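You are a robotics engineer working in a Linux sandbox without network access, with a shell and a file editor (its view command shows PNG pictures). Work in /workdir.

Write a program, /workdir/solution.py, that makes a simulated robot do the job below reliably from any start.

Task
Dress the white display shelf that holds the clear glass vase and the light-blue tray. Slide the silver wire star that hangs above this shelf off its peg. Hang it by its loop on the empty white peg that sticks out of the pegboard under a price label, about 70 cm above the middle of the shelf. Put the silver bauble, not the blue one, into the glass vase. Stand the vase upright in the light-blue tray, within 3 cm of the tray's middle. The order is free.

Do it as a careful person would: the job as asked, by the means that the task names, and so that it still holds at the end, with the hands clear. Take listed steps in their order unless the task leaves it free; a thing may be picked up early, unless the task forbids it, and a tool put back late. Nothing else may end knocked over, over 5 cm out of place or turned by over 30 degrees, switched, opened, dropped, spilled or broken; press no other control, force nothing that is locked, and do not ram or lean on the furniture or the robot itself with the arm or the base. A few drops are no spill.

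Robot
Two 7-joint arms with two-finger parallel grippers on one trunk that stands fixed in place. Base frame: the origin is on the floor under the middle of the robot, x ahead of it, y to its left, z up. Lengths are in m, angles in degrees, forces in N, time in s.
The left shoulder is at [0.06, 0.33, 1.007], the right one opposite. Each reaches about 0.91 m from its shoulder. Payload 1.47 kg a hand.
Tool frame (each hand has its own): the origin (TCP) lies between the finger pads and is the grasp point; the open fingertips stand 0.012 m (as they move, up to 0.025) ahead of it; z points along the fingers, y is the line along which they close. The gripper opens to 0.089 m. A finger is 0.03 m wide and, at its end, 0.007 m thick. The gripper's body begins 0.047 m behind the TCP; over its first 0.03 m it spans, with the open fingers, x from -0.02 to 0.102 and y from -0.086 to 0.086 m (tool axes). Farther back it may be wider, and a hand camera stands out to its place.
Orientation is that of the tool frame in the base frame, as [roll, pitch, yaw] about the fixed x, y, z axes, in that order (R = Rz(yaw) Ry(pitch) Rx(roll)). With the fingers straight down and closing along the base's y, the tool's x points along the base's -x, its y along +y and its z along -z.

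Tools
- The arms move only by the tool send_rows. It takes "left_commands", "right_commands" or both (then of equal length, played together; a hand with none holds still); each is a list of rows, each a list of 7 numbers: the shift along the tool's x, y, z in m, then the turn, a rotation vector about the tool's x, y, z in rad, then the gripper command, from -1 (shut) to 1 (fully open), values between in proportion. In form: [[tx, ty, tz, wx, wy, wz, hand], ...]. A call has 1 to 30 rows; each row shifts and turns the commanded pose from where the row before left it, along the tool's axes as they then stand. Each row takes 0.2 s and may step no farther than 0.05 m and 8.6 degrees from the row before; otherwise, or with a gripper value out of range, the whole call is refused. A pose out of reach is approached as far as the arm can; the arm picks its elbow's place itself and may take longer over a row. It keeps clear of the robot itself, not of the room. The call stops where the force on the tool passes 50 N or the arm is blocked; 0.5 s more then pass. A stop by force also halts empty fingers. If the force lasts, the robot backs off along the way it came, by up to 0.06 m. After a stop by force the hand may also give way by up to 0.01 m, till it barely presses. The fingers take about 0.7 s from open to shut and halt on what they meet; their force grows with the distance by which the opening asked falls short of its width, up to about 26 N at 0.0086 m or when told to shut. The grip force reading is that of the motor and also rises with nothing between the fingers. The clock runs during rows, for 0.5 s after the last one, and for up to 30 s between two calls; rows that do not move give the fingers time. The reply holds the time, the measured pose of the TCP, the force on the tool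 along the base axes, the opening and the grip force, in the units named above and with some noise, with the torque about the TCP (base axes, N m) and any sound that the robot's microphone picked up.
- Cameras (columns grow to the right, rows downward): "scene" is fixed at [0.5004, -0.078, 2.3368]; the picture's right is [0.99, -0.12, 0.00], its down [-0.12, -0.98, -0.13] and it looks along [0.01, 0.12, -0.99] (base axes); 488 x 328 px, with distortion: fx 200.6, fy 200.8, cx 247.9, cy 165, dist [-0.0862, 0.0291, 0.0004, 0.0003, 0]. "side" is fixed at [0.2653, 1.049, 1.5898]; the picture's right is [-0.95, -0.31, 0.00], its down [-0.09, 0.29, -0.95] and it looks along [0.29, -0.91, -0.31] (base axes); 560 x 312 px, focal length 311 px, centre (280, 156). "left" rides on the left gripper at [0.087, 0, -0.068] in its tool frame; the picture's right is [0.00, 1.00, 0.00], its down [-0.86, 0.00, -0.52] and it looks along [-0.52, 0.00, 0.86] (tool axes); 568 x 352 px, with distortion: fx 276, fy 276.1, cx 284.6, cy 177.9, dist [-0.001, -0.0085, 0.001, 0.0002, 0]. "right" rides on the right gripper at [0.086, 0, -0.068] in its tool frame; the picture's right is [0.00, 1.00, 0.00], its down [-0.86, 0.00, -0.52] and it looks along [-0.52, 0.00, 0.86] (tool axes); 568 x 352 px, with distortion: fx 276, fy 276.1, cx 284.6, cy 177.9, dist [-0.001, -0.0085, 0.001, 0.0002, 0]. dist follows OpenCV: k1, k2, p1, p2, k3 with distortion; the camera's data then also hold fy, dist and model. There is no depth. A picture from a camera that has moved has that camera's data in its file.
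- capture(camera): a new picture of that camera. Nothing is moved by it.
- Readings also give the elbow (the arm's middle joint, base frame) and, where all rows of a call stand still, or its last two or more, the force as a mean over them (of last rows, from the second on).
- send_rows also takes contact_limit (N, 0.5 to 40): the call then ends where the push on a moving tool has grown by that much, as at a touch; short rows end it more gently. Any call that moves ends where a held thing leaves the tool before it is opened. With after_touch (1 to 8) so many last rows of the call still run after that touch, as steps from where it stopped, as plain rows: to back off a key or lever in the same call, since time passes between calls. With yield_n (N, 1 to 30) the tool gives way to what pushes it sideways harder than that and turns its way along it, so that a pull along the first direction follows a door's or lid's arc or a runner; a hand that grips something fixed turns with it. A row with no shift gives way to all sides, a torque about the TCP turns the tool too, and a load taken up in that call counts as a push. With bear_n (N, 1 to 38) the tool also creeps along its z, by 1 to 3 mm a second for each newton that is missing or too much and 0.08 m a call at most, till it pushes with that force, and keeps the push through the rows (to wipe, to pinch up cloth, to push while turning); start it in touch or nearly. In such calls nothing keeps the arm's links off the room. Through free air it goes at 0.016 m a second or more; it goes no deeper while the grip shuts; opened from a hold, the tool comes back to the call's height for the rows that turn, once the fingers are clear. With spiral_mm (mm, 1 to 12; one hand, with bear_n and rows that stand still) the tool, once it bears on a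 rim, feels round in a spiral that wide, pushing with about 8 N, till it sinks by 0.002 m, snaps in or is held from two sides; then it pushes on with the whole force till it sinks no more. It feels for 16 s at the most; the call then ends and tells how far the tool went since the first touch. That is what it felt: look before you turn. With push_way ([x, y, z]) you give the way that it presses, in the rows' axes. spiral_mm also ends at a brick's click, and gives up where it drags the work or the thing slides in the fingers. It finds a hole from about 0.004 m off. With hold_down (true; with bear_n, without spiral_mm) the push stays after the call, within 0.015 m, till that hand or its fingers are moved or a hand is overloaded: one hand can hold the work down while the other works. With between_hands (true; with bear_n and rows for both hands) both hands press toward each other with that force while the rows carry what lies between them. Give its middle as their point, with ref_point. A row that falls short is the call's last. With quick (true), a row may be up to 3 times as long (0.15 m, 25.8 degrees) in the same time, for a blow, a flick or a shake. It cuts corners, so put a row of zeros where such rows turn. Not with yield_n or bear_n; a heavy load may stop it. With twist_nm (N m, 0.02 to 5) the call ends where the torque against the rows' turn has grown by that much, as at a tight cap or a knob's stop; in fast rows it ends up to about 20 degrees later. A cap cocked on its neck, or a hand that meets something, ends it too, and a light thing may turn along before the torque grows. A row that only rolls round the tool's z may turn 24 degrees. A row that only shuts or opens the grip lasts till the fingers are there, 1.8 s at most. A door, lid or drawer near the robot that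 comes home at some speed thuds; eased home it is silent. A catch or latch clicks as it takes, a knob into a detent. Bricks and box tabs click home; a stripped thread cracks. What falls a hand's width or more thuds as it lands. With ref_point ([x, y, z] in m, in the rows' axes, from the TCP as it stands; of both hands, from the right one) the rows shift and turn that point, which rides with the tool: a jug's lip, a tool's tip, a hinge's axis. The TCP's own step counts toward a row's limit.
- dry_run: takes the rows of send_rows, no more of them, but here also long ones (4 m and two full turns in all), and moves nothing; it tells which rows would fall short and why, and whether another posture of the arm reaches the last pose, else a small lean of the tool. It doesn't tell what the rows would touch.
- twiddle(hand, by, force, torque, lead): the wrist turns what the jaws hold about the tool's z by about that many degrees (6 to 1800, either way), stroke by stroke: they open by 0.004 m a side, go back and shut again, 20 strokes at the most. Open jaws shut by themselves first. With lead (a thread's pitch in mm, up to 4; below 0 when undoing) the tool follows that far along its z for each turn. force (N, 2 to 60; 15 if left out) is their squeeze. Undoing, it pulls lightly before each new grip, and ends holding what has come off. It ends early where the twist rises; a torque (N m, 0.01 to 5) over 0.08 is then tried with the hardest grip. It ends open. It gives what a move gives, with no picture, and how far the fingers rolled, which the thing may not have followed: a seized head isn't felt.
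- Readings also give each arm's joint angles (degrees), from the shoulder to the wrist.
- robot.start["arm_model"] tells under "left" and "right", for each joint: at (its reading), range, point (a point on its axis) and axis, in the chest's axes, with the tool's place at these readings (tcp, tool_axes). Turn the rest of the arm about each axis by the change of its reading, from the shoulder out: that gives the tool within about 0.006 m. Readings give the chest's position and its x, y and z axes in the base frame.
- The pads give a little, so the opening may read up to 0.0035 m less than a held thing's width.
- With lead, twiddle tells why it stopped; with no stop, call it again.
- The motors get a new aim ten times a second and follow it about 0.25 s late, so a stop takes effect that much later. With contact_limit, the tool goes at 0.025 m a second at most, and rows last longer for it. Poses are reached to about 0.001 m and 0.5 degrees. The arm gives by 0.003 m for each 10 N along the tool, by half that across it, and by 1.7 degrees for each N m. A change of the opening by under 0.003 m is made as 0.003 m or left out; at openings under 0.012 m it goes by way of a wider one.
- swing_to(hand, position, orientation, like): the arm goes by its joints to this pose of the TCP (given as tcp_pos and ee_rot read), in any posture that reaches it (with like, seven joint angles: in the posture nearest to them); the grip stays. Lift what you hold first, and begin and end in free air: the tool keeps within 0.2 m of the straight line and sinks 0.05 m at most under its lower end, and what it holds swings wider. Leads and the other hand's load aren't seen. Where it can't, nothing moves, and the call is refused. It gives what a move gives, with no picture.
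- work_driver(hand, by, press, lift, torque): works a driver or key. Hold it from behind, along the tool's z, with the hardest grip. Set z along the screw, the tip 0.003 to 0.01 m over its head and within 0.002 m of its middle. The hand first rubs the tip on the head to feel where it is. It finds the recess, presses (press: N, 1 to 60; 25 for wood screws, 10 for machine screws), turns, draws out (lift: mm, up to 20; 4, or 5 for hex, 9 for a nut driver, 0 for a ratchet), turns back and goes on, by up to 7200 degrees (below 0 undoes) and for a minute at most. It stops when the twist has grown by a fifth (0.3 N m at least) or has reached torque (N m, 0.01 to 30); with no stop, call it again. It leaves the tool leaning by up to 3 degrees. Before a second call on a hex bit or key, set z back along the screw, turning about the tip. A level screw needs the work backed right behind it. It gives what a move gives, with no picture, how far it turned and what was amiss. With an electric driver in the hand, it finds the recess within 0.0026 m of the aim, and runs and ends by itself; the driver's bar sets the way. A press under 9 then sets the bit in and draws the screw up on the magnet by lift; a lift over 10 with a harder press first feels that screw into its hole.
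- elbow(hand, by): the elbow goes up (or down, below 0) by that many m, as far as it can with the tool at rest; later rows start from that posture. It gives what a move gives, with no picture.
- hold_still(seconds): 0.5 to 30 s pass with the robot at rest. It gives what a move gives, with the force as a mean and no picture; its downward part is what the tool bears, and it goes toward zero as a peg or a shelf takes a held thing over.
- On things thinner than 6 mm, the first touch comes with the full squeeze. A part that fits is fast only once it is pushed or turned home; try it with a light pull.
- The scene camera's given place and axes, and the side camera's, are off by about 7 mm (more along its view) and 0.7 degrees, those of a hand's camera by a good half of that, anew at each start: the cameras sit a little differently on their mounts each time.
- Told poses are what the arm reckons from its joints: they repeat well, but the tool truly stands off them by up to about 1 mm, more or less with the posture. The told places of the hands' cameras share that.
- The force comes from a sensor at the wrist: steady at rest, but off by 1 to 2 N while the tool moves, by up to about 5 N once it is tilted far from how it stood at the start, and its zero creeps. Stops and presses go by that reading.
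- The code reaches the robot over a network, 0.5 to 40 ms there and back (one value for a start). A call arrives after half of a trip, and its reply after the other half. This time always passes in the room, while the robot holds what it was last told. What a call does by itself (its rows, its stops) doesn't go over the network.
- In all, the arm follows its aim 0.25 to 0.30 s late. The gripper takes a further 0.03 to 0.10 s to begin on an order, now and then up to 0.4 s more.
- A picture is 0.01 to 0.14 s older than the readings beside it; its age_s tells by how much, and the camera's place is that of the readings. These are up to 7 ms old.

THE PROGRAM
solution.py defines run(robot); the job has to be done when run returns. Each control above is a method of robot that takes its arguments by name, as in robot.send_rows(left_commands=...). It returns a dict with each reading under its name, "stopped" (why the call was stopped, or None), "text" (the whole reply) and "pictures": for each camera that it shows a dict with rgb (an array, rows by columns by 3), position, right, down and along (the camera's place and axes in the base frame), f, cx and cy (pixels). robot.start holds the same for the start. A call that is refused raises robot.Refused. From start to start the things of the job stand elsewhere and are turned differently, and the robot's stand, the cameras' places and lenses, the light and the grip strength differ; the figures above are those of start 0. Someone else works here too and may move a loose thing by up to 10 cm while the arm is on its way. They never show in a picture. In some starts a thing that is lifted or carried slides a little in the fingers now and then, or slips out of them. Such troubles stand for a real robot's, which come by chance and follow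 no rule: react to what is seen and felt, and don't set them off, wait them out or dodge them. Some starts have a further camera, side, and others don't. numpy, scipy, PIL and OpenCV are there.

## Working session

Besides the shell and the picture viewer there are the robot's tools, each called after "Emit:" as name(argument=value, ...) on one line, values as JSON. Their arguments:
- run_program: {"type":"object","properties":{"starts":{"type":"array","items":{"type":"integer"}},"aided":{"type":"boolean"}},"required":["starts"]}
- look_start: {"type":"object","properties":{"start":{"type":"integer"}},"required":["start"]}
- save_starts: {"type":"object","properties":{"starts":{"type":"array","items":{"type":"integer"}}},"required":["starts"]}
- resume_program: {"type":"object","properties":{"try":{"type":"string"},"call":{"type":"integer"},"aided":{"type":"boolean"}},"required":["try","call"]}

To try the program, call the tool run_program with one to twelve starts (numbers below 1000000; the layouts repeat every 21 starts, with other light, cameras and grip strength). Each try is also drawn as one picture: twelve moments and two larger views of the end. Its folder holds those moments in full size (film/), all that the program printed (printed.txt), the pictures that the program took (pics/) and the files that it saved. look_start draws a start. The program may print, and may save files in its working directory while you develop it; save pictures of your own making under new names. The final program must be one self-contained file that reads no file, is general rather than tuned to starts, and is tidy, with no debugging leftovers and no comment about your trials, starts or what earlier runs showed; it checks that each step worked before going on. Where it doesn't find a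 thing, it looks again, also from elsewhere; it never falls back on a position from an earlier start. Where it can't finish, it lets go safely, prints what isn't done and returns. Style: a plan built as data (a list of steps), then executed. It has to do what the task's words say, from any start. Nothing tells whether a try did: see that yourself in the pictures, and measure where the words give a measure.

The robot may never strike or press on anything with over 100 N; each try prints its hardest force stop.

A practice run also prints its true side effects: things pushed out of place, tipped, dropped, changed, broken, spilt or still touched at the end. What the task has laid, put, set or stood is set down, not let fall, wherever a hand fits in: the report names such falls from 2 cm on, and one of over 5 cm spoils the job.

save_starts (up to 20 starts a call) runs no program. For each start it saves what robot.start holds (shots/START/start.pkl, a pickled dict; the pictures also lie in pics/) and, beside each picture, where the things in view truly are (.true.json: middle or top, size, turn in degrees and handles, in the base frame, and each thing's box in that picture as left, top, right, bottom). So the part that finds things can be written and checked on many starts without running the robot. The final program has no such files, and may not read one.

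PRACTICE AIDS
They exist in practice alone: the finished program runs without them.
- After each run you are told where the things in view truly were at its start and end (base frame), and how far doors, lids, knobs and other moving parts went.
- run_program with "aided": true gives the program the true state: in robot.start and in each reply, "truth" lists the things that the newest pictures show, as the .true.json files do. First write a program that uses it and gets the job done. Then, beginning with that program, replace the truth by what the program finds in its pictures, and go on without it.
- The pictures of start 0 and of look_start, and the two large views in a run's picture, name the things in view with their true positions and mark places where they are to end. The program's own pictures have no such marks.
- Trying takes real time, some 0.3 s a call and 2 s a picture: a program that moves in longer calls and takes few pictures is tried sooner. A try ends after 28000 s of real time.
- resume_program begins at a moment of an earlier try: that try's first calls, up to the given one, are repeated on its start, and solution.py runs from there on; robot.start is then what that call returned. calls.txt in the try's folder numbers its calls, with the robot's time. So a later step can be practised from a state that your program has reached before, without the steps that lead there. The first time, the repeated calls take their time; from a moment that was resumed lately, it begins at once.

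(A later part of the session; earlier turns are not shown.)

```bash
cd /workdir; cat src/d_find.py
```

```text
# ---------------------------------------------------------------- finding the things

Wall = namedtuple("Wall", "x shelf")
Sighting = namedtuple("Sighting", "pose score")
clearness = attrgetter("score")

# The tint from which on a thing counts as blue.
BLUE = 0.2


def hexagon(radius, height):
    angles = np.arange(6) * 60 * DEG
    return np.column_stack([radius * np.cos(angles), radius * np.sin(angles), np.full(6, height)])


def closed(corners):
    return list(zip(corners, np.roll(corners, 1, 0)))


def star_wires():
    """The star's wires around its middle as it hangs: outline, spokes and loop."""
    angles, radii = np.arange(10) * 36 * DEG - STAR_LEAN, np.tile([STAR_RADIUS, STAR_RADIUS / 2], 5)
    corners = radii[:, None] * (np.outer(np.sin(angles), LEFT) + np.outer(np.cos(angles), UP))
    spokes = [(side * STAR_BULGE * AHEAD, corner) for side in (-1, 1) for corner in corners]
    loop = [(a * [1, side, 1], b * [1, side, 1]) for side in (-1, 1)
            for a, b in zip(STAR_LOOP, STAR_LOOP[1:])]
    return closed(corners) + spokes + loop


def peg_wires(length):
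    """A peg's rod and turned-up tip, from where the rod bends."""
    return [(np.zeros(3), (length - 0.01) * AHEAD), (np.zeros(3), PEG_TIP)]


class Shape:
    """Lines by which a thing is known in a picture: wires, or dark and pale edges of glass."""

    def __init__(self, lines, spacing, thickness=0.0, pale=()):
        self.thickness = thickness
        self.points, self.ways = along(list(lines) + list(pale), spacing)
        self.tones = np.ones(len(self.points), np.float32)
        self.tones[len(along(lines, spacing)[0]):] = -1


def vase_shape(spacing):
    foot, belly, neck = (hexagon(*ring) for ring in VASE_INSIDE)
    rim = hexagon(*(VASE_INSIDE[-1] + VASE_OUTSIDE[-1]) / 2)
    edges = closed(foot) + closed(belly) + list(zip(foot, belly)) + list(zip(belly, neck))
    return Shape(edges, spacing, pale=closed(rim))


def without_pattern(view, wall):
    """The picture's relative brightness, less the pegboard's repeating pattern where that shows."""
    if "plain" not in view.maps:
        gray = np.log(np.maximum(blur(view.gray, 0.6), 0.1 * view.level))
        H = view.homography(np.array([wall.x, 0, wall.shelf]), HOLE_PITCH * LEFT, HOLE_PITCH * UP)
        flags = cv2.INTER_CUBIC | cv2.WARP_INVERSE_MAP
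        steps = [(1, 0), (0, 1), (1, 1), (1, -1), (2, 1), (1, -2)]
        others = [cv2.warpPerspective(gray, H @ [[1, 0, s * a], [0, 1, s * b], [0, 0, 1]] @ np.linalg.inv(H),
                                      view.size, flags=flags, borderMode=cv2.BORDER_REPLICATE)
                  for a, b in steps for s in (-1, 1)]
        columns, rows = np.meshgrid(*map(np.arange, view.size))
        _, height, ahead = np.moveaxis(np.dstack([columns, rows, rows * 0 + 1]) @ np.linalg.inv(H).T, -1, 0)
        board = blur(np.float32((ahead > 0) & (height > ahead)), 3)
        view.maps["plain"] = gray - board * np.median(others, 0) - (1 - board) * blur(gray, 6)
    return view.maps["plain"]


def line_field(view, wall, shape, near):
    """Two maps that tell how clearly, and at which doubled angle, a line runs through each pixel."""
    image, sigma, faint = without_pattern(view, wall), 1.3, 0.008
    if shape.thickness:
        sigma = max(1.2, 0.45 * shape.thickness * view.f / np.linalg.norm(near - view.eye))
        image, faint = -np.minimum(np.abs(image), 0.15), 0.012
    image = blur(image, sigma)
    xx, yy, xy = (cv2.Sobel(image, -1, *order, scale=sigma**2 / 4) for order in ((2, 0), (0, 2), (1, 1)))
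    field = np.dstack([yy - xx, -2 * xy])
    return field * (view.free / np.sqrt(blur((field**2).sum(-1), 3 * sigma) + faint**2))[..., None]


def lines_in(view, shape, p, R):
    """Pixels of a shape's points in each pose, and the cosine and sine of their doubled angles."""
    to_camera = np.float32(view.R.T @ R).transpose(0, 2, 1)
    points = np.float32(shape.points) @ to_camera + np.float32((p - view.eye) @ view.R)[:, None]
    ways = np.float32(shape.ways) @ to_camera
    flat = points[..., :2] / np.maximum(points[..., 2:], 1e-3)
    du, dv = np.moveaxis(ways[..., :2] - flat * ways[..., 2:], -1, 0)
    weight = shape.tones / (du * du + dv * dv + 0.03)
    return flat * view.f + np.float32(view.centre), (du * du - dv * dv) * weight, 2 * du * dv * weight


def rough_scores(view, field, shape, p, R, tolerance):
    """How well lines run within some pixels of the shape's, for very many poses."""
    angles = np.arange(8) * np.pi / 4
    maps = np.zeros((8, view.size[1] + 2, view.size[0] + 2), np.float32)
    for layer, angle in zip(maps, angles):
        strength = blur(field @ np.float32([np.cos(angle), np.sin(angle)]), 1.0)
        strength = blur(cv2.dilate(strength, disc(2 * tolerance + 1)), tolerance / 2)
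        layer[1:-1, 1:-1] = strength
    maps -= maps.mean(0)
    scores = []
    for k in range(0, len(p), 5000):
        uv, cos, sin = lines_in(view, shape, p[k:k + 5000], R[k:k + 5000])
        u, v = np.moveaxis(np.clip(uv + 1.5, 0, np.add(view.size, 1)).astype(int), -1, 0)
        scores.append(maps[np.round(np.arctan2(sin, cos) * 4 / np.pi).astype(int), v, u].mean(1))
    return np.concatenate(scores)


def fine_scores(view, field, shape, p, R):
    uv, cos, sin = lines_in(view, shape, p, R)
    seen = cv2.remap(field, uv, None, cv2.INTER_LINEAR)
    return (seen[..., 0] * cos + seen[..., 1] * sin).mean(1)


def climb(score, pose, spread, rounds=12):
    """The best pose near a given one. Spread gives the doubt in its three shifts and three turns."""
    random, spread = np.random.default_rng(0), np.array(spread, float)
    best, scatter = np.zeros(6), np.diag(spread)
    for _ in range(rounds):
        tries = best + np.vstack([np.zeros(6), random.normal(size=(300, 6)) @ scatter])
        p, R = pose.p + tries[:, :3], Rot.from_rotvec(tries[:, 3:]).as_matrix() @ pose.R
        scores = score(p, R)
        order = np.argsort(-scores)
        best = tries[order[0]]
        elite = tries[order[:16]] - best
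        scatter = np.linalg.cholesky(elite.T @ elite / 16 + np.diag((0.03 * spread) ** 2 + 1e-18)).T
    return Sighting(Pose(p[order[0]], R[order[0]]), scores[order[0]])


def per_view(total, seen, views):
    """A score summed over views, as a share of what they could have shown."""
    return total / np.maximum(seen, 0.7 * min(len(views), 2))


def settle(views, fields, shape, pose, spread, rounds=12):
    def score(p, R):
        return sum(fine_scores(view, field, shape, p, R) for view, field in zip(views, fields))

    pose, total = climb(score, pose, spread, rounds)
    seen = sum(view.sees(place(pose, shape.points)).mean() for view in views)
    return Sighting(pose, per_view(total, seen, views))


def search(views, wall, rough, fine, p, R, spread, tolerance=4, count=8):
    """The best fits of a shape, beginning from the most promising of many poses."""
    fields = [line_field(view, wall, fine, p.mean(0)) for view in views]
    scores = sum(rough_scores(view, field, rough, p, R, tolerance) for view, field in zip(views, fields))
    found = []
    for _ in range(count):
        i = np.argmax(scores)
        found.append(settle(views, fields, fine, Pose(p[i], R[i]), spread, rounds=6))
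        twist = np.abs(R - R[i]).max((1, 2))
        scores[(np.linalg.norm(p - p[i], axis=1) < 0.015) & (twist < 0.2)] = -np.inf
    return sorted(found, key=clearness, reverse=True)


def refit(views, wall, shape, pose, spread):
    fields = [line_field(view, wall, shape, pose.p) for view in views]
    return settle(views, fields, shape, pose, spread)


def grid(*ranges):
    return np.stack(np.meshgrid(*ranges, indexing="ij"), -1).reshape(-1, len(ranges))


def shelf_area(wall, step, margin, near):
    """Places on the shelf that are that far from its back, and near a pose if one is given."""
    places = grid(np.arange(wall.x - SHELF_DEPTH, wall.x - margin, step), np.arange(-0.9, 0.9, step),
                  [wall.shelf])
    return places[np.linalg.norm((places - near.p)[:, :2], axis=1) <= MOVED] if near else places


def upright_poses(places, yaws):
    return (np.repeat(places, len(yaws), 0),
            np.tile(Rot.from_euler("z", yaws).as_matrix(), (len(places), 1, 1)))


def find_vase(views, wall, near):
    """The upright vase's foot."""
    places = shelf_area(wall, 0.005 if near else 0.008, 0.06, near)
    p, R = upright_poses(places, np.arange(0, 60, 7.5) * DEG)
    found = search(views, wall, vase_shape(0.03), VASE, p, R, [0.004, 0.004, 0, 0, 0, 3 * DEG])
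    if near:
        unmoved = Pose(np.r_[near.p[:2], wall.shelf], turn(UP, yaw_of(near)))
        found.append(refit(views, wall, VASE, unmoved, [0.002, 0.002, 0, 0, 0, DEG]))
    best, *others = sorted(found, key=clearness, reverse=True)
    rival = max((s.score for s in others if np.linalg.norm(s.pose.p - best.pose.p) > 0.008), default=0)
    pose, score = refit(views, wall, VASE, best.pose, [0.001, 0.001, 0, 0, 0, DEG])
    return Sighting(pose, min(score, 4 * (best.score - rival)))


def find_star(views, wall, near):
    """The middle of the star, hanging flat in front of the pegboard."""
    if near:
        aside = np.arange(-0.024, 0.025, 0.004)
        p = near.p + grid(np.arange(-MOVED, MOVED, 0.008), aside, aside)
    else:
        p = grid(wall.x - np.arange(0.04, 0.32, 0.02), np.arange(-0.6, 0.8, 0.012),
                 wall.shelf + np.arange(0.25, 0.7, 0.012))
    R = np.broadcast_to(np.eye(3), (len(p), 3, 3))
    rough = Shape(star_wires()[:20], 0.03 if near else 0.06, STAR_WIRE)
    best = search(views, wall, rough, STAR, p, R, [0.008, 0.005, 0.005, DEG, DEG, 2 * DEG], 5, 4)[0]
    return refit(views, wall, STAR, best.pose, [0.002, 0.002, 0.002, DEG, DEG, DEG])


def find_held(views, wall, name, expected, tool):
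    """A thing that may have slid or turned between the pads since it stood as expected."""
    rough, fine, doubt = HELD[name]
    random, spread = np.random.default_rng(0), np.repeat([0.002, 1.5 * DEG], 3)
    best = Sighting(expected, -1.0)
    for share, tolerance in ((1.0, 7), (0.5, 4), (0.3, 3)):
        slips = share * random.normal(0, doubt, (20000, 6)) * random.uniform(0.2, 1, (20000, 1))
        turns = Rot.from_rotvec(slips[:, 3:] @ tool.R.T).as_matrix()
        p = tool.p + turns @ (best.pose.p - tool.p) + slips[:, :3] @ tool.R.T
        found = search(views, wall, rough, fine, p, turns @ best.pose.R, spread, tolerance, 3)[0]
        best = max(best, found, key=clearness)
    return refit(views, wall, fine, best.pose, spread / 2)


def find_rods(views, wall, ys, zs, count):
    """Points on rods that stick out of the pegboard within these ranges, the clearest first."""
    p = grid([wall.x - 0.18], ys, zs)
    R = np.broadcast_to(np.eye(3), (len(p), 3, 3))
    rod = Shape(peg_wires(0.18)[:1], 0.005, 2 * PEG_RADIUS)
    return search(views, wall, rod, rod, p, R, [0, 0.002, 0.002, 0, 0, 0], 2, count)


def find_peg(views, wall, near, doubt):
    """Where the rod of the peg that runs near a pose bends up into its tip.

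    One view doesn't fix a rod's place, so the score is that of the second clearest view.
    """
    def peg(length):
        bend = Pose(np.r_[wall.x - length, rod[1:]], np.eye(3))
        return Shape(peg_wires(length), 0.003, 2 * PEG_RADIUS), bend

    def shown(shape, bend):
        return np.array([(fine_scores(view, field, shape, bend.p[None], bend.R[None])[0],
                          view.sees(place(bend, shape.points)).mean())
                         for view, field in zip(views, fields)]).T

    def evidence(length):
        shape, bend = peg(length)
        scores, seen = shown(shape, bend)
        return len(shape.points) * (scores - 0.4 * seen).sum()

    aside = np.arange(-doubt, doubt + 0.001, 0.002)
    rod = find_rods(views, wall, near.p[1] + aside, near.p[2] + aside / 2, 3)[0].pose.p
    fields = [line_field(view, wall, peg(0.18)[0], rod) for view in views]
    shape, bend = peg(max(np.arange(0.10, 0.36, 0.001), key=evidence))
    bend = settle(views, fields, shape, bend, [0.001, 0.001, 0.001, 0, 0, 0], rounds=5).pose
    return Sighting(bend, sorted([0.0, *shown(shape, bend)[0]])[-2])


def tint(view):
    """How much bluer than the shop's white each pixel is."""
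    if "tint" not in view.maps:
        red, green, blue = np.moveaxis(np.log(np.maximum(blur(view.rgb, 1.0), 10)), -1, 0)
        excess = blue - (red + green) / 2
        view.maps["tint"] = excess - np.median(excess[view.gray > 0.7 * view.level])
    return view.maps["tint"]


def bauble_outline(view, p, _):
    """Points round the bauble as the view shows it, and the way outward at each."""
    distance = np.linalg.norm(p - view.eye, axis=1)[:, None, None]
    first = unit(np.cross(p - view.eye, view.R[:, 0]))[:, None]
    second = np.cross(unit(p - view.eye)[:, None], first)
    angles = np.arange(32)[:, None] * np.pi / 16
    out = np.cos(angles) * first + np.sin(angles) * second
    return p[:, None] + out * BAUBLE_RADIUS / np.sqrt(1 - (BAUBLE_RADIUS / distance) ** 2), out


def tray_outline(view, p, R):
    """Points round the tray as the view shows it, and the way outward at each."""
    points, ways = along(closed(TRAY_CORNERS), 0.012)
    points = points @ R.transpose(0, 2, 1) + p[:, None]
    out = np.cross(UP, ways) @ R.transpose(0, 2, 1)
    points[..., 2] += TRAY_SIZE[2] * (((view.eye - points) * out).sum(-1) < 0)
    return points, out


def outline_scores(views, outline, edge, band, p, R):
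    """How well an outline fits, as edge judges the tints just inside it, just outside and beyond."""
    total = seen = 0
    for view in views:
        points, out = outline(view, p, R)
        pixels = [view.project(points + k * band * out) for k in (-1, 1, 3)]
        free = sample(view.free, pixels[0]) * sample(view.free, pixels[1])
        fit = edge(*[sample(tint(view), uv) for uv in pixels])
        total, seen = total + (free * fit).mean(1), seen + free.mean(1)
    return per_view(total, seen, views)


def any_edge(contrast, inner, outer, _):
    return np.tanh((inner - outer) / contrast)


def bauble_edge(inner, outer, beyond):
    """A sudden step, which shadows and glows don't have: up from the shelf, or down from the tray."""
    step = np.where(outer > BLUE, (outer - inner) / 4, inner - outer)
    return np.tanh((step - np.abs(outer - beyond) * (outer <= BLUE)) / 0.03)


def has_colour(views, middles, blue):
    """Whether enough of a bauble at each of these places is in sight, and is blue or not as asked."""
    points = middles[:, None] + 0.5 * BAUBLE_RADIUS * unit(grid(*[(-1, 1)] * 3))
    total = sum(sample(tint(view) * view.free, view.project(points)).sum(1) for view in views)
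    seen = sum(view.sees(points).sum(1) for view in views)
    return (seen >= 4) & ((total > BLUE * seen) == blue)


def find_tray(views, wall, near):
    """The middle of the tray's underside."""
    score = partial(outline_scores, views, tray_outline, partial(any_edge, 0.15))
    p, R = upright_poses(shelf_area(wall, 0.012, 0.05, near), np.arange(0, 180, 10) * DEG)
    i = np.argmax(score(0.012, p, R))
    pose = Pose(p[i], R[i])
    for band in (0.008, 0.003):
        pose, clarity = climb(partial(score, band), pose, [band, band, 0, 0, 0, 10 * band], 5)
    return Sighting(pose, clarity)


def find_bauble(views, wall, near, blue=False):
    """The middle of the silver bauble on the shelf, or of the blue one."""
    score = partial(outline_scores, views, bauble_outline, bauble_edge)
    places = shelf_area(wall, 0.006, 0.025, near) + BAUBLE_RADIUS * UP
    rough, found = np.where(has_colour(views, places, blue), score(0.006, places, None), -np.inf), []
    for _ in range(16):
        middle = places[np.argmax(rough)]
        rough[np.linalg.norm(places - middle, axis=1) < 0.012] = -np.inf
        ball = climb(partial(score, 0.0025), Pose(middle, np.eye(3)), [0.003, 0.003, 0, 0, 0, 0], 4)
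        if has_colour(views, ball.pose.p[None], blue)[0]:
            found.append(ball)
    return max(found, key=clearness, default=Sighting(None, 0.0))


def shows_bauble(views, vase, on_blue):
    """Whether a bauble shows on the vase's floor, against the blue tray or the white shelf."""
    aside = np.arange(-0.021, 0.022, 0.0015)
    places = vase.p + grid(aside, aside, [VASE_INSIDE[0, 1] + BAUBLE_RADIUS])
    contrast, enough = (-0.04, 0.5) if on_blue else (0.02, 0.3)
    edge = partial(any_edge, contrast)
    return outline_scores(views, bauble_outline, edge, 0.003, places, None).max() > enough


VASE = vase_shape(0.008)
STAR = Shape(star_wires(), 0.008, STAR_WIRE)

# For each pinched thing: a rough and a fine shape, and how it may slide and turn along the tool's axes.
HELD = {
    "vase": (vase_shape(0.016), VASE, [0.006, 0.001, 0.006, 2.5 * DEG, 10 * DEG, 2 * DEG]),
    "star": (Shape(star_wires(), 0.016, STAR_WIRE), STAR, [0.012, 0.002, 0.006, 8 * DEG, 12 * DEG, 3 * DEG]),
}

# For each thing: how it is found, and the least score at which a find is believed.
FINDERS = {
    "vase": (find_vase, 0.27),
    "tray": (find_tray, 0.6),
    "silver bauble": (find_bauble, 0.4),
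    "blue bauble": (partial(find_bauble, blue=True), 0.7),
    "star": (find_star, 0.35),
    "old peg": (partial(find_peg, doubt=0.008), 0.6),
    "new peg": (partial(find_peg, doubt=0.04), 0.8),
}
```

```bash
cd /workdir; cat src/e_rig.py src/f_shop.py
```

```text
# ---------------------------------------------------------------- moving the arms

Route = namedtuple("Route", "cost poses")
Choice = namedtuple("Choice", "cost hand way poses")
NO_LOAD = np.zeros((0, 4))
LEAST_SLACK, AMPLE_SLACK = np.array([9 * DEG, 0.023]), np.array([25 * DEG, 0.06])


def other(hand):
    return HANDS[hand == "left"]


def steps_between(a, b, pace, spin):
    return max(1, int(np.ceil(max(np.linalg.norm(b.p - a.p) / pace,
                                  angle_between(a.R, b.R) / spin) - 1e-6)))


def stacked(routes):
    """The positions and the rotations of the routes' poses, as arrays."""
    return (np.array([[pose.p for pose in route.poses] for route in routes]),
            np.array([[pose.R for pose in route.poses] for route in routes]))


def crowding(gaps, comfort=0.03):
    """A cost that grows as balls come nearer to obstacles than is comfortable."""
    return (np.maximum(0, 1 - gaps / comfort) ** 2).sum(-1)


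def camera_pose(eye, target, top):
    """The tool pose whose camera sees target from eye, a little above the fingers."""
    right, down, ahead = (frame(target - eye, -np.asarray(top)) @ turn(UP, -90 * DEG)).T
    R = turn(right, -8 * DEG) @ np.column_stack([right, down, ahead]) @ CAMERA_AXES.T
    R = Rot.from_matrix(R).as_matrix()
    return Pose(eye - R @ CAMERA_PLACE, R)


class Rig:
    """The robot, with its latest readings and the room that it has to keep clear of."""

    def __init__(self, robot):
        self.robot, self.readings = robot, robot.start
        self.arms = {hand: Arm(robot.start, hand) for hand in HANDS}
        self.asked = dict.fromkeys(HANDS, WIDE_OPEN)
        self.load = dict.fromkeys(HANDS, NO_LOAD)
        self.mounts = dict.fromkeys(HANDS, np.zeros(6))
        self.room = Room({"trunk": trunk(self.arms.values())})
        self.random = np.random.default_rng(0)

    def pose(self, hand):
        angles = self.readings[f"{hand}_ee_rot"]
        return Pose(np.array(self.readings[f"{hand}_tcp_pos"], float),
                    Rot.from_euler("xyz", angles, degrees=True).as_matrix())

    def posture(self, hand):
        return np.radians(self.readings[f"{hand}_joint angles"])

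    def width(self, hand):
        return self.readings[f"{hand}_gripper_width"]

    def force(self, hand):
        self.readings = self.robot.hold_still(seconds=0.6)
        return np.array(self.readings.get(f"{hand}_mean force", self.readings[f"{hand}_force"]))

    def picture(self, hand):
        view = View(self.robot.capture(camera=hand)["pictures"][hand], hand, self.mounts[hand])
        for *centre, radius in self.load[hand]:
            view.hide(place(self.pose(hand), centre), radius)
        return view

    def send(self, hand, moves, **options):
        command = 2 * self.asked[hand] / WIDE_OPEN - 1
        rows = [[*map(float, move), float(command)] for move in moves]
        try:
            self.readings = self.robot.send_rows(**{f"{hand}_commands": rows}, **options)
        except self.robot.Refused as refusal:
            raise Trouble(f"a move was refused: {refusal}") from refusal
        return self.readings["stopped"]

    def grip(self, hand, opening):
        self.asked[hand] = opening
        self.send(hand, [np.zeros(6)])
        return self.width(hand)

    def glide(self, hand, *poses, pace=0.03, touch=None):
        """Move in straight lines through the poses. With touch, tell whether one ended it."""
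        moves, at = [], self.pose(hand)
        for pose in poses:
            n = steps_between(at, pose, pace, min(8 * DEG, pace * 250 * DEG))
            twist = Rot.from_matrix(at.R.T @ pose.R).as_rotvec() / n
            for k in range(n):
                R = at.R @ Rot.from_rotvec(twist * k).as_matrix()
                moves.append(np.r_[R.T @ (pose.p - at.p) / n, twist])
            at = pose
        options = {"contact_limit": touch} if touch else {}
        for k in range(0, len(moves), 30):
            stopped = self.send(hand, moves[k:k + 30], **options)
            if stopped and touch:
                return True
            if stopped:
                raise Trouble(f"the {hand} arm was stopped: {stopped}")
        now = self.pose(hand)
        if np.linalg.norm(now.p - at.p) > 0.012 or angle_between(now.R, at.R) > 5 * DEG:
            raise Trouble(f"the {hand} arm fell short of its aim")
        return False

    def surroundings(self, hand, room=None):
        rods = self.arms[other(hand)].rods(self.posture(other(hand)))
        return (room or self.room).plus(other_arm=rods)

    def balls(self, hand, opening=None):
        return np.vstack([hand_balls(self.width(hand) if opening is None else opening),
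                          self.load[hand]])

    def gaps(self, hand, q, room, balls):
        """For each posture, how far each ball of the arm, hand and load is from touching."""
        arm = self.arms[hand]
        tcp, rot, points, _ = arm.forward(q)
        centres = balls[:, :3] @ rot.transpose(0, 2, 1) + tcp[:, None]
        upper_arm = rod_distance(centres, arm.shoulder, points[:, 2:3]) - 0.08 - balls[:, 3]
        return np.hstack([np.minimum(room.gaps(centres, balls[:, 3]), upper_arm),
                          room.gaps(*arm.links(q))])

    def rehearse(self, hand, q, p, R, room, balls, margin):
        """Follow straight lines through poses (p, R) from postures q, many at once.

        Gives the indices of those that get through, their last postures and their costs.
        """
        arm, alive = self.arms[hand], np.arange(len(q))
        gaps, slack = self.gaps(hand, q, room, balls), arm.slack(q)
        margin = np.minimum(margin, gaps.min(1) - 0.002)
        least_slack = np.minimum(LEAST_SLACK, slack - 0.1 * LEAST_SLACK)
        gaps, slack = np.ones_like(gaps), np.ones_like(slack)
        for leg in range(p.shape[1] - 1):
            shift = p[:, leg + 1] - p[:, leg]
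            twist = Rot.from_matrix(np.swapaxes(R[:, leg], 1, 2) @ R[:, leg + 1]).as_rotvec()
            steps = np.ceil(np.maximum(np.linalg.norm(shift, axis=1) / 0.03,
                                       np.linalg.norm(twist, axis=1) / (8 * DEG)))
            for k in itertools.count(1):
                i = alive[steps[alive] >= k]
                if not len(i):
                    break
                share = (k / steps[i])[:, None]
                aim = R[i, leg] @ Rot.from_rotvec(twist[i] * share).as_matrix()
                after, ok = arm.solve(p[i, leg] + shift[i] * share, aim, q[i], 3)
                ok &= np.abs(after - q[i]).max(1) < 22 * DEG
                q[i], slack[i] = after, np.minimum(slack[i], arm.slack(after))
                gaps[i] = np.minimum(gaps[i], self.gaps(hand, after, room, balls))
                ok &= (slack[i] > least_slack[i]).all(1) & (gaps[i].min(1) > margin[i])
                alive = np.setdiff1d(alive, i[~ok])
        cost = crowding(gaps) + np.maximum(0, 1 - slack / AMPLE_SLACK) @ (2.5, 10) + arm.awkwardness(q)
        return alive, q[alive], cost[alive]

    def goals(self, hand, p, R, room, balls):
        """Free postures for poses (p, R), sought from random ones. Gives their indices too."""
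        arm, n = self.arms[hand], len(p)
        seeds = np.where(self.random.random((n, 1)) < 0.4, self.posture(hand), (arm.low + arm.high) / 2)
        seeds += self.random.normal(0, 1, (n, 7)) * [0.5, 0.4, 0.5, 0.3, 0.5, 0.6, 1.0]
        q, ok = arm.solve(p, R, seeds, 20, ease=0.1)
        ok &= (self.gaps(hand, q, room, balls).min(1) > 0) & (arm.slack(q) > LEAST_SLACK).all(1)
        return np.flatnonzero(ok), q

    def ways(self, hand, goals, spread):
        """Ways to postures through two poses between, bent at random by about spread."""
        n = len(goals)
        knots = np.linspace(np.tile(self.posture(hand), (n, 1)), goals, 4, axis=1)
        bend = self.random.normal(0, 1, (n, 1, 7)) + self.random.normal(0, 0.6, (n, 2, 7))
        knots[:, 1:3] += bend * spread * self.random.random((n, 1, 1))
        tcp, rot, _, _ = self.arms[hand].forward(knots.reshape(-1, 7))
        length = np.linalg.norm(np.diff(knots, axis=1), axis=2).sum(1)
        return tcp.reshape(n, 4, 3), rot.reshape(n, 4, 3, 3), length

    def screen(self, hand, routes, room, balls):
        """The routes' poses as arrays, and a lower bound on the cost of each."""
        p, R = stacked(routes)
        stretch = np.linalg.norm(p - HAND_LENGTH * R[..., 2] - self.arms[hand].shoulder, axis=2).max(1)
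        least = np.full(len(routes), np.inf)
        i = np.flatnonzero(stretch < REACH)
        gaps = room.gaps(balls[:, :3] @ np.swapaxes(R[i], -1, -2) + p[i, :, None], balls[:, 3]).min(1)
        least[i] = np.where(gaps.min(1) > 0.002, crowding(gaps), np.inf)
        return p, R, least + [route.cost for route in routes]

    def choose(self, hand, routes, touching=(), opening=None, room=None):
        """The best of the routes for this arm, with a free way to its first pose, or None.

        Along the route itself, the things named in touching don't count as obstacles.
        """
        room, balls = self.surroundings(hand, room), self.balls(hand, opening)
        at_work, now = room.without(*touching), self.posture(hand)
        p, R, least = self.screen(hand, routes, at_work, balls)
        first = balls[:, :3] @ np.swapaxes(R[:, 0], 1, 2) + p[:, :1]
        margins = np.minimum(0.015, room.gaps(first, balls[:, 3]).min(1) - 0.002)
        least[margins <= 0] = np.inf
        order = np.argsort(least)[:np.isfinite(least).sum()]
        best = None
        for spread, k in itertools.product((0.4, 0.8), range(0, min(len(order), 400), 40)):
            if best and best.cost < least[order[k]] + 2.5 + k / 40:
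                continue
            index = np.resize(order[k:k + 40], 400)
            i, goals = self.goals(hand, p[index, 0], R[index, 0], room, balls)
            if not len(i):
                continue
            i = np.resize(i, 400)
            index = index[i]
            way_p, way_R, length = self.ways(hand, goals[i], spread)
            i, q, cost = self.rehearse(hand, np.tile(now, (400, 1)), way_p, way_R,
                                       room, balls, margins[index])
            j, _, more = self.rehearse(hand, q, p[index[i]], R[index[i]], at_work, balls, 0.002)
            i = i[j]
            total = [routes[n].cost for n in index[i]] + 0.2 * length[i] + 0.5 * cost[j] + more
            if len(i) and (not best or total.min() < best.cost):
                i = i[np.argmin(total)]
                way = [Pose(*pose) for pose in zip(way_p[i, 1:], way_R[i, 1:])]
                best = Choice(total.min(), hand, way, routes[index[i]].poses)
        return best

    def choose_among(self, hands, routes, **options):
        choices = [self.choose(hand, routes, **options) for hand in hands if routes]
        return min(filter(None, choices), key=lambda choice: choice.cost, default=None)

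    def go_on(self, hand, routes, touching, margin=0.002):
        """The poses of the best route that begins about where the hand is, or None."""
        now, room = self.pose(hand), self.surroundings(hand).without(*touching)
        routes = [Route(cost + angle_between(now.R, poses[0].R) / (3 * DEG), [now, *poses])
                  for cost, poses in routes if np.linalg.norm(poses[0].p - now.p) < 0.03
                  and angle_between(now.R, poses[0].R) < 12 * DEG]
        if not routes:
            return None
        q = np.tile(self.posture(hand), (len(routes), 1))
        i, _, cost = self.rehearse(hand, q, *stacked(routes), room, self.balls(hand), margin)
        costs = cost + [routes[n].cost for n in i]
        return routes[i[np.argmin(costs)]].poses[1:] if len(i) else None

    def travel(self, choice):
        """Bring the arm to the first pose of the chosen route."""
        self.glide(choice.hand, *choice.way, pace=0.045)

    def look(self, hands, target, offset, top=None):
        """A view of target from about that offset, or None if no camera can be brought there.

        If top is given, that direction is to point up in the picture.
        """
        target, offset, routes = np.array(target, float), np.array(offset, float), []
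        blinds = self.surroundings(hands[0], Room()) if len(hands) == 1 else Room()
        for stray in np.linspace(0, 1, 200) ** 0.7:
            miss = self.random.normal(0, 0.3 * stray, 3)
            roll = self.random.normal(0, 0.7 * stray)
            eye = target + offset + np.linalg.norm(offset) * miss
            up = self.random.normal(size=3) if top is None else turn(offset, roll) @ top
            hidden = blinds.gaps(np.linspace(eye, target, 12)[:-2], 0.0).min() < 0.02
            cost = 8 * np.linalg.norm(miss) + 5 * hidden + (0 if top is None else abs(roll))
            routes.append(Route(cost, [camera_pose(eye, target, up)]))
        choice = self.choose_among(hands, routes)
        if choice:
            self.travel(choice)
        return choice and self.picture(choice.hand)

    def park(self, hand, rest):
        """Bring the hand to about that place, out of the other one's way."""
        if np.linalg.norm(self.pose(hand).p - rest) > 0.15:
            misses = self.random.normal(0, 0.04, (80, 3))
            fingers = unit(AHEAD - UP) + self.random.normal(0, 0.3, (80, 3))
            routes = [Route(10 * np.linalg.norm(miss), [Pose(rest + miss, frame(z, AHEAD + UP))])
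                      for miss, z in zip(misses, fingers)]
            choice = self.choose(hand, routes)
            if choice:
                self.travel(choice)
# ---------------------------------------------------------------- knowing the shelf

LOOSE = ("vase", "tray", "silver bauble", "blue bauble")
FROM_ABOVE = ((-0.14, 0.0, 0.32), (-0.2, 0.18, 0.26), (-0.2, -0.18, 0.26))
FROM_AHEAD = ((-0.26, -0.16, 0.04), (-0.26, 0.16, 0.04), (-0.3, 0.0, 0.12))


def obstacles(name, pose, wall):
    """Boxes and rods that cover a thing."""
    p = pose.p
    if name == "vase":
        return [(p + 0.05 * UP, p + 0.2 * UP, 0.078),
                (p + (-0.048, -0.048, 0.2), p + (0.048, 0.048, VASE_HEIGHT))]
    if name == "tray":
        return [(a, b, 0.006) for a, b in closed(place(pose, TRAY_CORNERS) + 0.006 * UP)]
    if name == "star":
        spokes = [(p, place(pose, 0.87 * corner), 0.04) for corner, _ in star_wires()[:10]]
        return spokes + [(p, place(pose, STAR_EYE), 0.025)]
    if name.endswith("peg"):
        return [(p + a, p + b, 0.008) for a, b in peg_wires(wall.x - p[0])]
    return [(p, p + 0.015 * UP, BAUBLE_RADIUS)]


def furniture(wall, middle):
    """The pegboard, the shelves and the neighbouring goods around a shelf with that middle."""
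    x, z, edge = wall.x, wall.shelf, middle - BAY_EDGE
    return {"board": [((x, -2, 0), (x + 1, 2, 3))],
            "shelf": [((x - SHELF_DEPTH, -2, 0), (x, 2, z)), ((x - 0.52, -2, 0), (x, 2, z - 0.07))],
            "pictures": [((x - 0.35, -2, z + 0.84), (x, 2, 3))],
            "next bay": [((x - 0.35, -2, 0), (x, edge, z + 0.26)),
                         ((x - 0.41, -2, 0), (x, edge, z + 0.23)),
                         ((x - 0.35, -2, 0), (x, edge - 0.04, 3))]}


def view_sets(views, more):
    """The views at hand, then these with each further one, and that one alone."""
    views = list(views)
    if views:
        yield views
    for view in more:
        views = views + [view]
        yield views
        if len(views) > 1:
            yield [view]


class Things(dict):
    """The poses of the things that have been found, by name."""

    def __missing__(self, name):
        raise Trouble(f"the {name} hasn't been found")


class Shop:
    """Where the shelf and the things are, and the looks that keep this up to date."""

    def __init__(self, rig):
        self.rig, self.wall, self.things = rig, None, Things()

    def note(self, name, pose):
        self.things[name] = pose
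        self.rig.room = self.rig.room.plus(**{name: obstacles(name, pose, self.wall)})

    def forget(self, name):
        self.things.pop(name, None)
        self.rig.room = self.rig.room.without(name)

    def keep_off(self, depth, height):
        """Keep the arms that far from the pegboard, up to that height above the shelf."""
        x, z = self.wall
        self.rig.room = self.rig.room.plus(unseen=[((x - depth, -2, 0), (x, 2, z + height))])

    def rest(self, hand):
        side = np.sign(self.rig.arms[hand].shoulder[1])
        self.rig.park(hand, np.array([min(self.wall.x - 0.46, 0.33), 0.55 * side, self.wall.shelf + 0.42]))

    def looks(self, *requests):
        """Views for the requests that can be met, each taken only when it is asked for."""
        return filter(None, (self.rig.look(*request) for request in requests))

    def find(self, name, views, more, near=None):
        """Find a thing in the views, taking further ones from more while it doesn't show.

        A faint sighting will do where it is just at the place that was expected.
        """
        finder, enough = FINDERS[name]
        for chosen in view_sets(views, more):
            pose, score = finder(chosen, self.wall, near)
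            expected = near and pose and np.linalg.norm(pose.p - near.p) < 0.007
            if score >= (enough / 2 if expected else enough):
                self.note(name, pose)
                return pose
        raise Trouble(f"the {name} isn't to be seen")

    def spot(self, name, hands=HANDS, views=()):
        """Find a thing again near where it was, with the views at hand or new ones by the hands."""
        near = self.things[name]
        target = near.p + 0.1 * UP * (name in ("vase", "star"))
        offsets = FROM_AHEAD if name == "star" else FROM_ABOVE
        return self.find(name, views, self.looks(*[(hands, target, offset) for offset in offsets]), near)

    def survey(self):
        views = self.find_wall()
        self.find_star_and_pegs(views)
        self.scan_shelf(LOOSE)

    def find_wall(self):
        """Measure the pegboard, the shelf's height and the cameras' mounts. Gives the views."""
        rig = self.rig
        first = [rig.picture(hand) for hand in HANDS]
        for raises in itertools.count():
            strength, board = max((guess_board(view, np.arange(0.55, 1.1, 0.002)) for view in first),
                                  key=lambda guess: guess[0])
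            if strength > 40:
                break
            if raises == 3:
                raise Trouble("the pegboard isn't to be seen")
            for hand in HANDS:
                p, R = rig.pose(hand)
                rig.glide(hand, Pose(p - 0.02 * AHEAD, turn(LEFT, -15 * DEG) @ R))
                first.append(rig.picture(hand))
        x, z = self.wall = Wall(board[0], shelf_height(first, board[0]))
        rig.room = rig.room.plus(**furniture(self.wall, -1.0))
        self.keep_off(0.35, 2.0)
        for hand in HANDS:
            excess = rig.pose(hand).p[0] - (x - 0.44)
            if excess > 0:
                rig.glide(hand, shifted(rig.pose(hand), -excess * AHEAD))
        left, right = ["left"], ["right"]
        requests = [(left, (x - 0.2, 0.40, z + 0.54), (-0.30, -0.22, 0.08), UP - 2 * LEFT),
                    (left, (x - 0.2, 0.42, z + 0.52), (-0.34, 0.0, 0.15), UP),
                    (left, (x - 0.2, 0.36, z + 0.56), (-0.28, 0.27, 0.0), UP),
                    (right, (x - 0.1, -0.2, z + 0.35), (-0.38, 0.0, 0.2), UP + 2 * LEFT),
                    (right, (x - 0.12, 0.03, z + 0.66), (-0.34, -0.3, 0.0), UP),
                    (right, (x - 0.12, 0.03, z + 0.66), (-0.33, -0.1, -0.25))]
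        views = []
        for last in (False, False, True):
            views += self.looks(*requests)
            try:
                rig.mounts, board = calibrate(first + views, x)
                break
            except Trouble:
                if last:
                    raise
                requests = [request[:3] for request in requests]
        self.wall = Wall(board[0], shelf_height(first + views, board[0]))
        return views

    def find_star_and_pegs(self, views):
        x, z = self.wall
        more = self.looks(*[(HANDS, (x - 0.2, y, z + 0.5), offset)
                            for offset in FROM_AHEAD for y in (0.4, 0.0, -0.4)])
        loop = self.find("star", views, more).p + STAR_APEX
        ys = np.arange(-0.6, 0.8, 0.004)
        rods = find_rods(views, self.wall, ys[np.abs(ys - loop[1]) > 0.15],
                         z + PEG_HEIGHT + np.arange(-0.05, 0.05, 0.004), 8)
        self.note("old peg", Pose(np.r_[x - 0.33, loop[1:]], np.eye(3)))
        for rod, last in zip(rods, [False] * (len(rods) - 1) + [True]):
            self.note("new peg", Pose(np.r_[x - 0.33, rod.pose.p[1:]], np.eye(3)))
            self.rig.room = self.rig.room.plus(**furniture(self.wall, rod.pose.p[1]))
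            self.keep_off(0.33, 0.3)
            try:
                self.measure_peg("new peg", ["right"], (-0.17, -0.17, -0.06), (-0.17, 0.0, -0.18))
                break
            except Trouble:
                if last:
                    raise
        self.measure_peg("old peg", ["left"], (-0.26, 0.26, 0.03), (-0.3, -0.14, -0.16))

    def measure_peg(self, name, hands, *offsets):
        near = self.things[name]
        target = np.r_[self.wall.x - 0.17, near.p[1:]]
        views = list(self.looks(*[(hands, target, offset) for offset in offsets]))
        more = self.looks(*[(HANDS, target, (-0.28, y, z)) for y, z in ((0.14, -0.15), (-0.22, 0.04))])
        self.find(name, views, more, near)

    def scan_shelf(self, names):
        """Look along the whole shelf for these things.

        One that doesn't show counts as not found, but the arms still keep off its last place.
        """
        (x, z), middle = self.wall, self.things["new peg"].p[1]
        self.keep_off(0.33, 0.3)
        views = list(self.looks(
            (["left"], (x - 0.16, middle + 0.28, z), (-0.24, 0.1, 0.3)),
            *[(["right"], (x - 0.16, middle + y, z + 0.1), (-0.1, 0.0, 0.42), AHEAD)
              for y in (0.03, -0.2, -0.4)]))
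        more = self.looks(*[(HANDS, (x - 0.16, middle + y, z + 0.05), offset)
                            for offset in FROM_ABOVE[:2] for y in (0.35, 0.1, -0.15, -0.4)])
        for name, spare in zip(names, itertools.tee(more, len(names))):
            try:
                self.find(name, views, spare)
            except Trouble:
                self.things.pop(name, None)
        if "vase" in self.things:
            self.rig.room = self.rig.room.without("unseen")
```

```bash
cd /workdir; cat src/g_routes.py src/i_plan.py
```

```text
# ---------------------------------------------------------------- grasps and paths

Grasp = namedtuple("Grasp", "cost pose")
RIM_OPENING, WIRE_OPENING, BAUBLE_OPENING = 0.03, 0.018, 0.08
STAR_AND_PEGS = ("star", "old peg", "new peg")
STANDOFF, VASE_LIFT = 0.07, 0.018
VASE_BALLS = np.array([[0, 0, 0.03, 0.062], [0, 0, 0.09, 0.067], [0, 0, 0.15, 0.072],
                       [0, 0, 0.208, 0.076]])


def carrying(grasps, paths):
    """Tool routes that take a thing with each grasp along each path, with approach and retreat."""
    routes = []
    for grasp, path in itertools.product(grasps, paths):
        tools = [compose(pose, grasp.pose) for pose in path.poses]
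        poses = [backed(tools[0], STANDOFF), *tools, backed(tools[-1], STANDOFF)]
        routes.append(Route(grasp.cost + path.cost, poses))
    return routes


def path_gaps(room, points, radii, poses):
    """How near each of a thing's balls comes to an obstacle along a path."""
    stops = [place(pose, points) for pose in poses]
    swept = np.vstack([np.linspace(a, b, 12) for a, b in zip(stops, stops[1:])])
    return room.gaps(swept, radii).min(0)


def vase_grasps():
    """Pinches on each wall under the rim, with the whole pads lying on the glass."""
    (belly, low), (rim, high) = ((VASE_INSIDE + VASE_OUTSIDE)[1:] / 2) * [np.cos(30 * DEG), 1]
    grasps = []
    for wall, side, tilt in itertools.product(range(6), (-1, 1), (0, -10, 10, -20, 20)):
        out = turn(UP, (30 + 60 * wall) * DEG) @ AHEAD
        down = unit((belly - rim) * out + (low - high) * UP)
        R = frame(down, side * np.cross(UP, out)) @ turn(LEFT, tilt * DEG)
        grasps.append(Grasp((tilt / 10) ** 2, Pose(rim * out + high * UP + 0.02 * down, R)))
    return grasps


def vase_paths(room, start, goal):
    """Ways for the vase, close above the shelf, from a pose to a place, ending turned any way."""
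    room, paths = room.without("vase", "tray", "shelf"), []
    yaw, height = yaw_of(start), goal[2] + VASE_LIFT
    over, above = np.r_[start.p[:2], height], np.r_[goal[:2], height]
    for swerve, rise in [(0, 0), (0.05, 0), (-0.05, 0), (0.1, 0), (-0.1, 0), (0, 0.1)]:
        places = [over + rise * UP, (over + above) / 2 + swerve * AHEAD + rise * UP,
                  above + rise * UP, above, goal]
        gap = path_gaps(room, VASE_BALLS[:, :3], VASE_BALLS[:, 3],
                        [Pose(p, np.eye(3)) for p in places[:3]]).min()
        ends = room.gaps(VASE_BALLS[:, :3] + np.array([over, goal])[:, None], VASE_BALLS[:, 3]).min()
        if gap > min(0.015, ends - 0.002):
            for spin in np.arange(-60, 61, 15) * DEG:
                turns = [turn(UP, yaw + share * spin) for share in (0, 0.5, 1, 1, 1)]
                cost = 10 * abs(swerve) + 80 * rise + abs(spin)
                paths.append(Route(cost, [start, *map(Pose, places, turns)]))
    return paths


def downward_frames():
    """Tool orientations with the fingers pointing down or slantwise down, closing level."""
    frames = []
    for tilt, heading, side in itertools.product((5, 20, 35, 50, 62), range(0, 360, 15), (-1, 1)):
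        level = turn(UP, heading * DEG) @ AHEAD
        frames.append(frame(np.sin(tilt * DEG) * level - np.cos(tilt * DEG) * UP, side * (level + UP)))
    return frames


def bauble_routes(middle):
    """Hand routes that come down on a bauble, best from above its top, grasp it and lift it."""
    routes = []
    for R in downward_frames():
        grasp = backed(Pose(middle, R), 0.006)
        lifted = shifted(grasp, 0.04 * UP)
        routes += [Route(cost, [backed(pose, STANDOFF), grasp, lifted])
                   for cost, pose in ((0.0, lifted), (2.0, grasp))]
    return routes


def release_routes(mouth, held, cap):
    """Hand routes that bring a bauble down to the vase's mouth, as near as the fingers allow.

    Held is the bauble's middle in the tool frame, and cap the way its cap points there.
    """
    routes, balls = [], np.vstack([hand_balls(2 * BAUBLE_RADIUS), hand_balls(BAUBLE_OPENING)])
    for R in downward_frames():
        lowest = ((balls[:, :3] - held) @ R[2] - balls[:, 3]).min()
        release = Pose(mouth + (0.006 - lowest) * UP - R @ held, R)
        askew = 0 if cap is None else np.arccos(np.clip(R[2] @ cap, -1, 1))
        poses = [shifted(release, 0.04 * UP), release, backed(release, STANDOFF)]
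        routes.append(Route((askew / (25 * DEG)) ** 2, poses))
    return routes


def star_grasps():
    """Pinches on the upright spoke in front, under its struts, which catch the star if it slides.

    The camera is better off below the fingers, from where it sees more of the star.
    """
    spoke = turn(AHEAD, STAR_LEAN) @ UP
    return [Grasp(cost, Pose(0.052 * spoke - 0.015 * AHEAD, frame(AHEAD, side * spoke)))
            for cost, side in ((0.0, -1), (3.0, 1))]


def by_the_eye(eye, R):
    """The star's pose with the widest part of its loop at that place."""
    return Pose(eye - R @ STAR_EYE, R)


def star_exits(star, peg):
    """Poses that lift the star on a peg and slide it off, with the peg's tip passing the loop's eye."""
    eye, tip = place(star, STAR_EYE), peg.p + PEG_TIP
    return [by_the_eye(np.r_[x, eye[1], tip[2]], star.R) for x in (eye[0], tip[0] - 0.025)]


def star_entries(room, wall, peg):
    """Paths that thread the star's loop over a peg's tip and let it down, clear of what stands below."""
    room, paths = room.without(*STAR_AND_PEGS), []
    tip, points = peg.p + PEG_TIP, along(star_wires()[:10], 0.01)[0]
    for depth, roll, yaw in itertools.product(np.arange(0.04, wall.x - peg.p[0] - 0.05, 0.02),
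                                              (0, -7, 7, -14, 14), (0, -15, 15)):
        R = turn(UP, yaw * DEG) @ turn(AHEAD, roll * DEG)
        seat = peg.p + depth * AHEAD
        poses = [by_the_eye(tip - 0.045 * AHEAD, R), by_the_eye(np.r_[peg.p[:2], tip[2]], R),
                 by_the_eye(seat + 0.004 * UP, R), by_the_eye(seat, np.eye(3)),
                 Pose(seat - STAR_APEX, np.eye(3))]
        gap = path_gaps(room, points, STAR_WIRE / 2, poses).min()
        cost = 10 * depth + abs(roll) / 10 + abs(yaw) / 10 + 12 * max(0, 1 - gap / 0.03) ** 2
        paths.append(Route(cost, poses))
    return sorted(paths, key=lambda path: path.cost)[:30]


def star_crossings(start, entries):
    """Paths that take the star from in front of one peg across to the start of each entry."""
    paths = []
    for entry, swing in itertools.product(entries, (0, -20, 20, -40)):
        first = entry.poses[0]
        front = np.r_[min(start.p[0], first.p[0]), (start.p[1] + first.p[1]) / 2, start.p[2]]
        above = np.r_[first.p[:2], start.p[2]]
        poses = [start, Pose(front, turn(UP, swing * DEG)), Pose(above, first.R), *entry.poses]
        paths.append(Route(entry.cost + abs(swing) / 30, poses))
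    return paths
# ---------------------------------------------------------------- the plan

Task = namedtuple("Task", "goal fetch deliver check search put_back waits")
ROUNDS, TRIES = 3, 3


def make_plan(job):
    """The star waits for the rest: on its new peg it is in the way of what goes into the tray."""
    return [
        Task("put the silver bauble into the vase",
             fetch=[job.clear_hands, job.take_bauble],
             deliver=[job.let_bauble_into_vase],
             check=job.check_bauble,
             search=[job.clear_hands, partial(job.shop.scan_shelf, LOOSE)],
             put_back=job.put_bauble_back, waits=False),
        Task("stand the vase in the middle of the tray",
             fetch=[job.clear_hands, job.take_vase],
             deliver=[job.secure_vase, job.carry_vase_to_tray, job.set_vase_down],
             check=job.check_vase,
             search=[job.clear_hands, partial(job.shop.scan_shelf, ("vase", "tray", "blue bauble"))],
             put_back=job.put_vase_back, waits=False),
        Task("hang the star on the empty peg",
             fetch=[job.clear_hands, job.take_star],
             deliver=[job.slide_star_off, job.hang_star],
             check=job.check_star,
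             search=[],
             put_back=job.put_star_back, waits=True),
    ]


def succeeds(*steps):
    """Run steps until one has trouble, and tell whether all went well."""
    try:
        for step in steps:
            step()
    except Trouble as trouble:
        print(f"Trouble: {trouble}.")
        return False
    return True


def carry_out(job, task):
    """Try a task a few times, and leave nothing in the hands."""
    for _ in range(TRIES):
        if succeeds(*([] if job.hold else task.fetch), *task.deliver, task.check):
            return True
        succeeds(job.let_go_if_lost)
        if not job.hold and succeeds(*task.search, task.check):
            return True
    for last_resort in (task.put_back, job.put_down, job.let_go_if_lost):
        if job.hold:
            succeeds(last_resort)
    return False


def run(robot):
    job = Job(robot)
    undone = make_plan(job)
    if succeeds(job.shop.survey):
        for rounds_left in reversed(range(ROUNDS)):
            for task in list(undone):
                waiting = task.waits and rounds_left > 1 and len(undone) > 1
                if not waiting and carry_out(job, task):
                    undone.remove(task)
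        succeeds(job.clear_hands)
    for task in undone:
        print(f"Not done: {task.goal}.")
```

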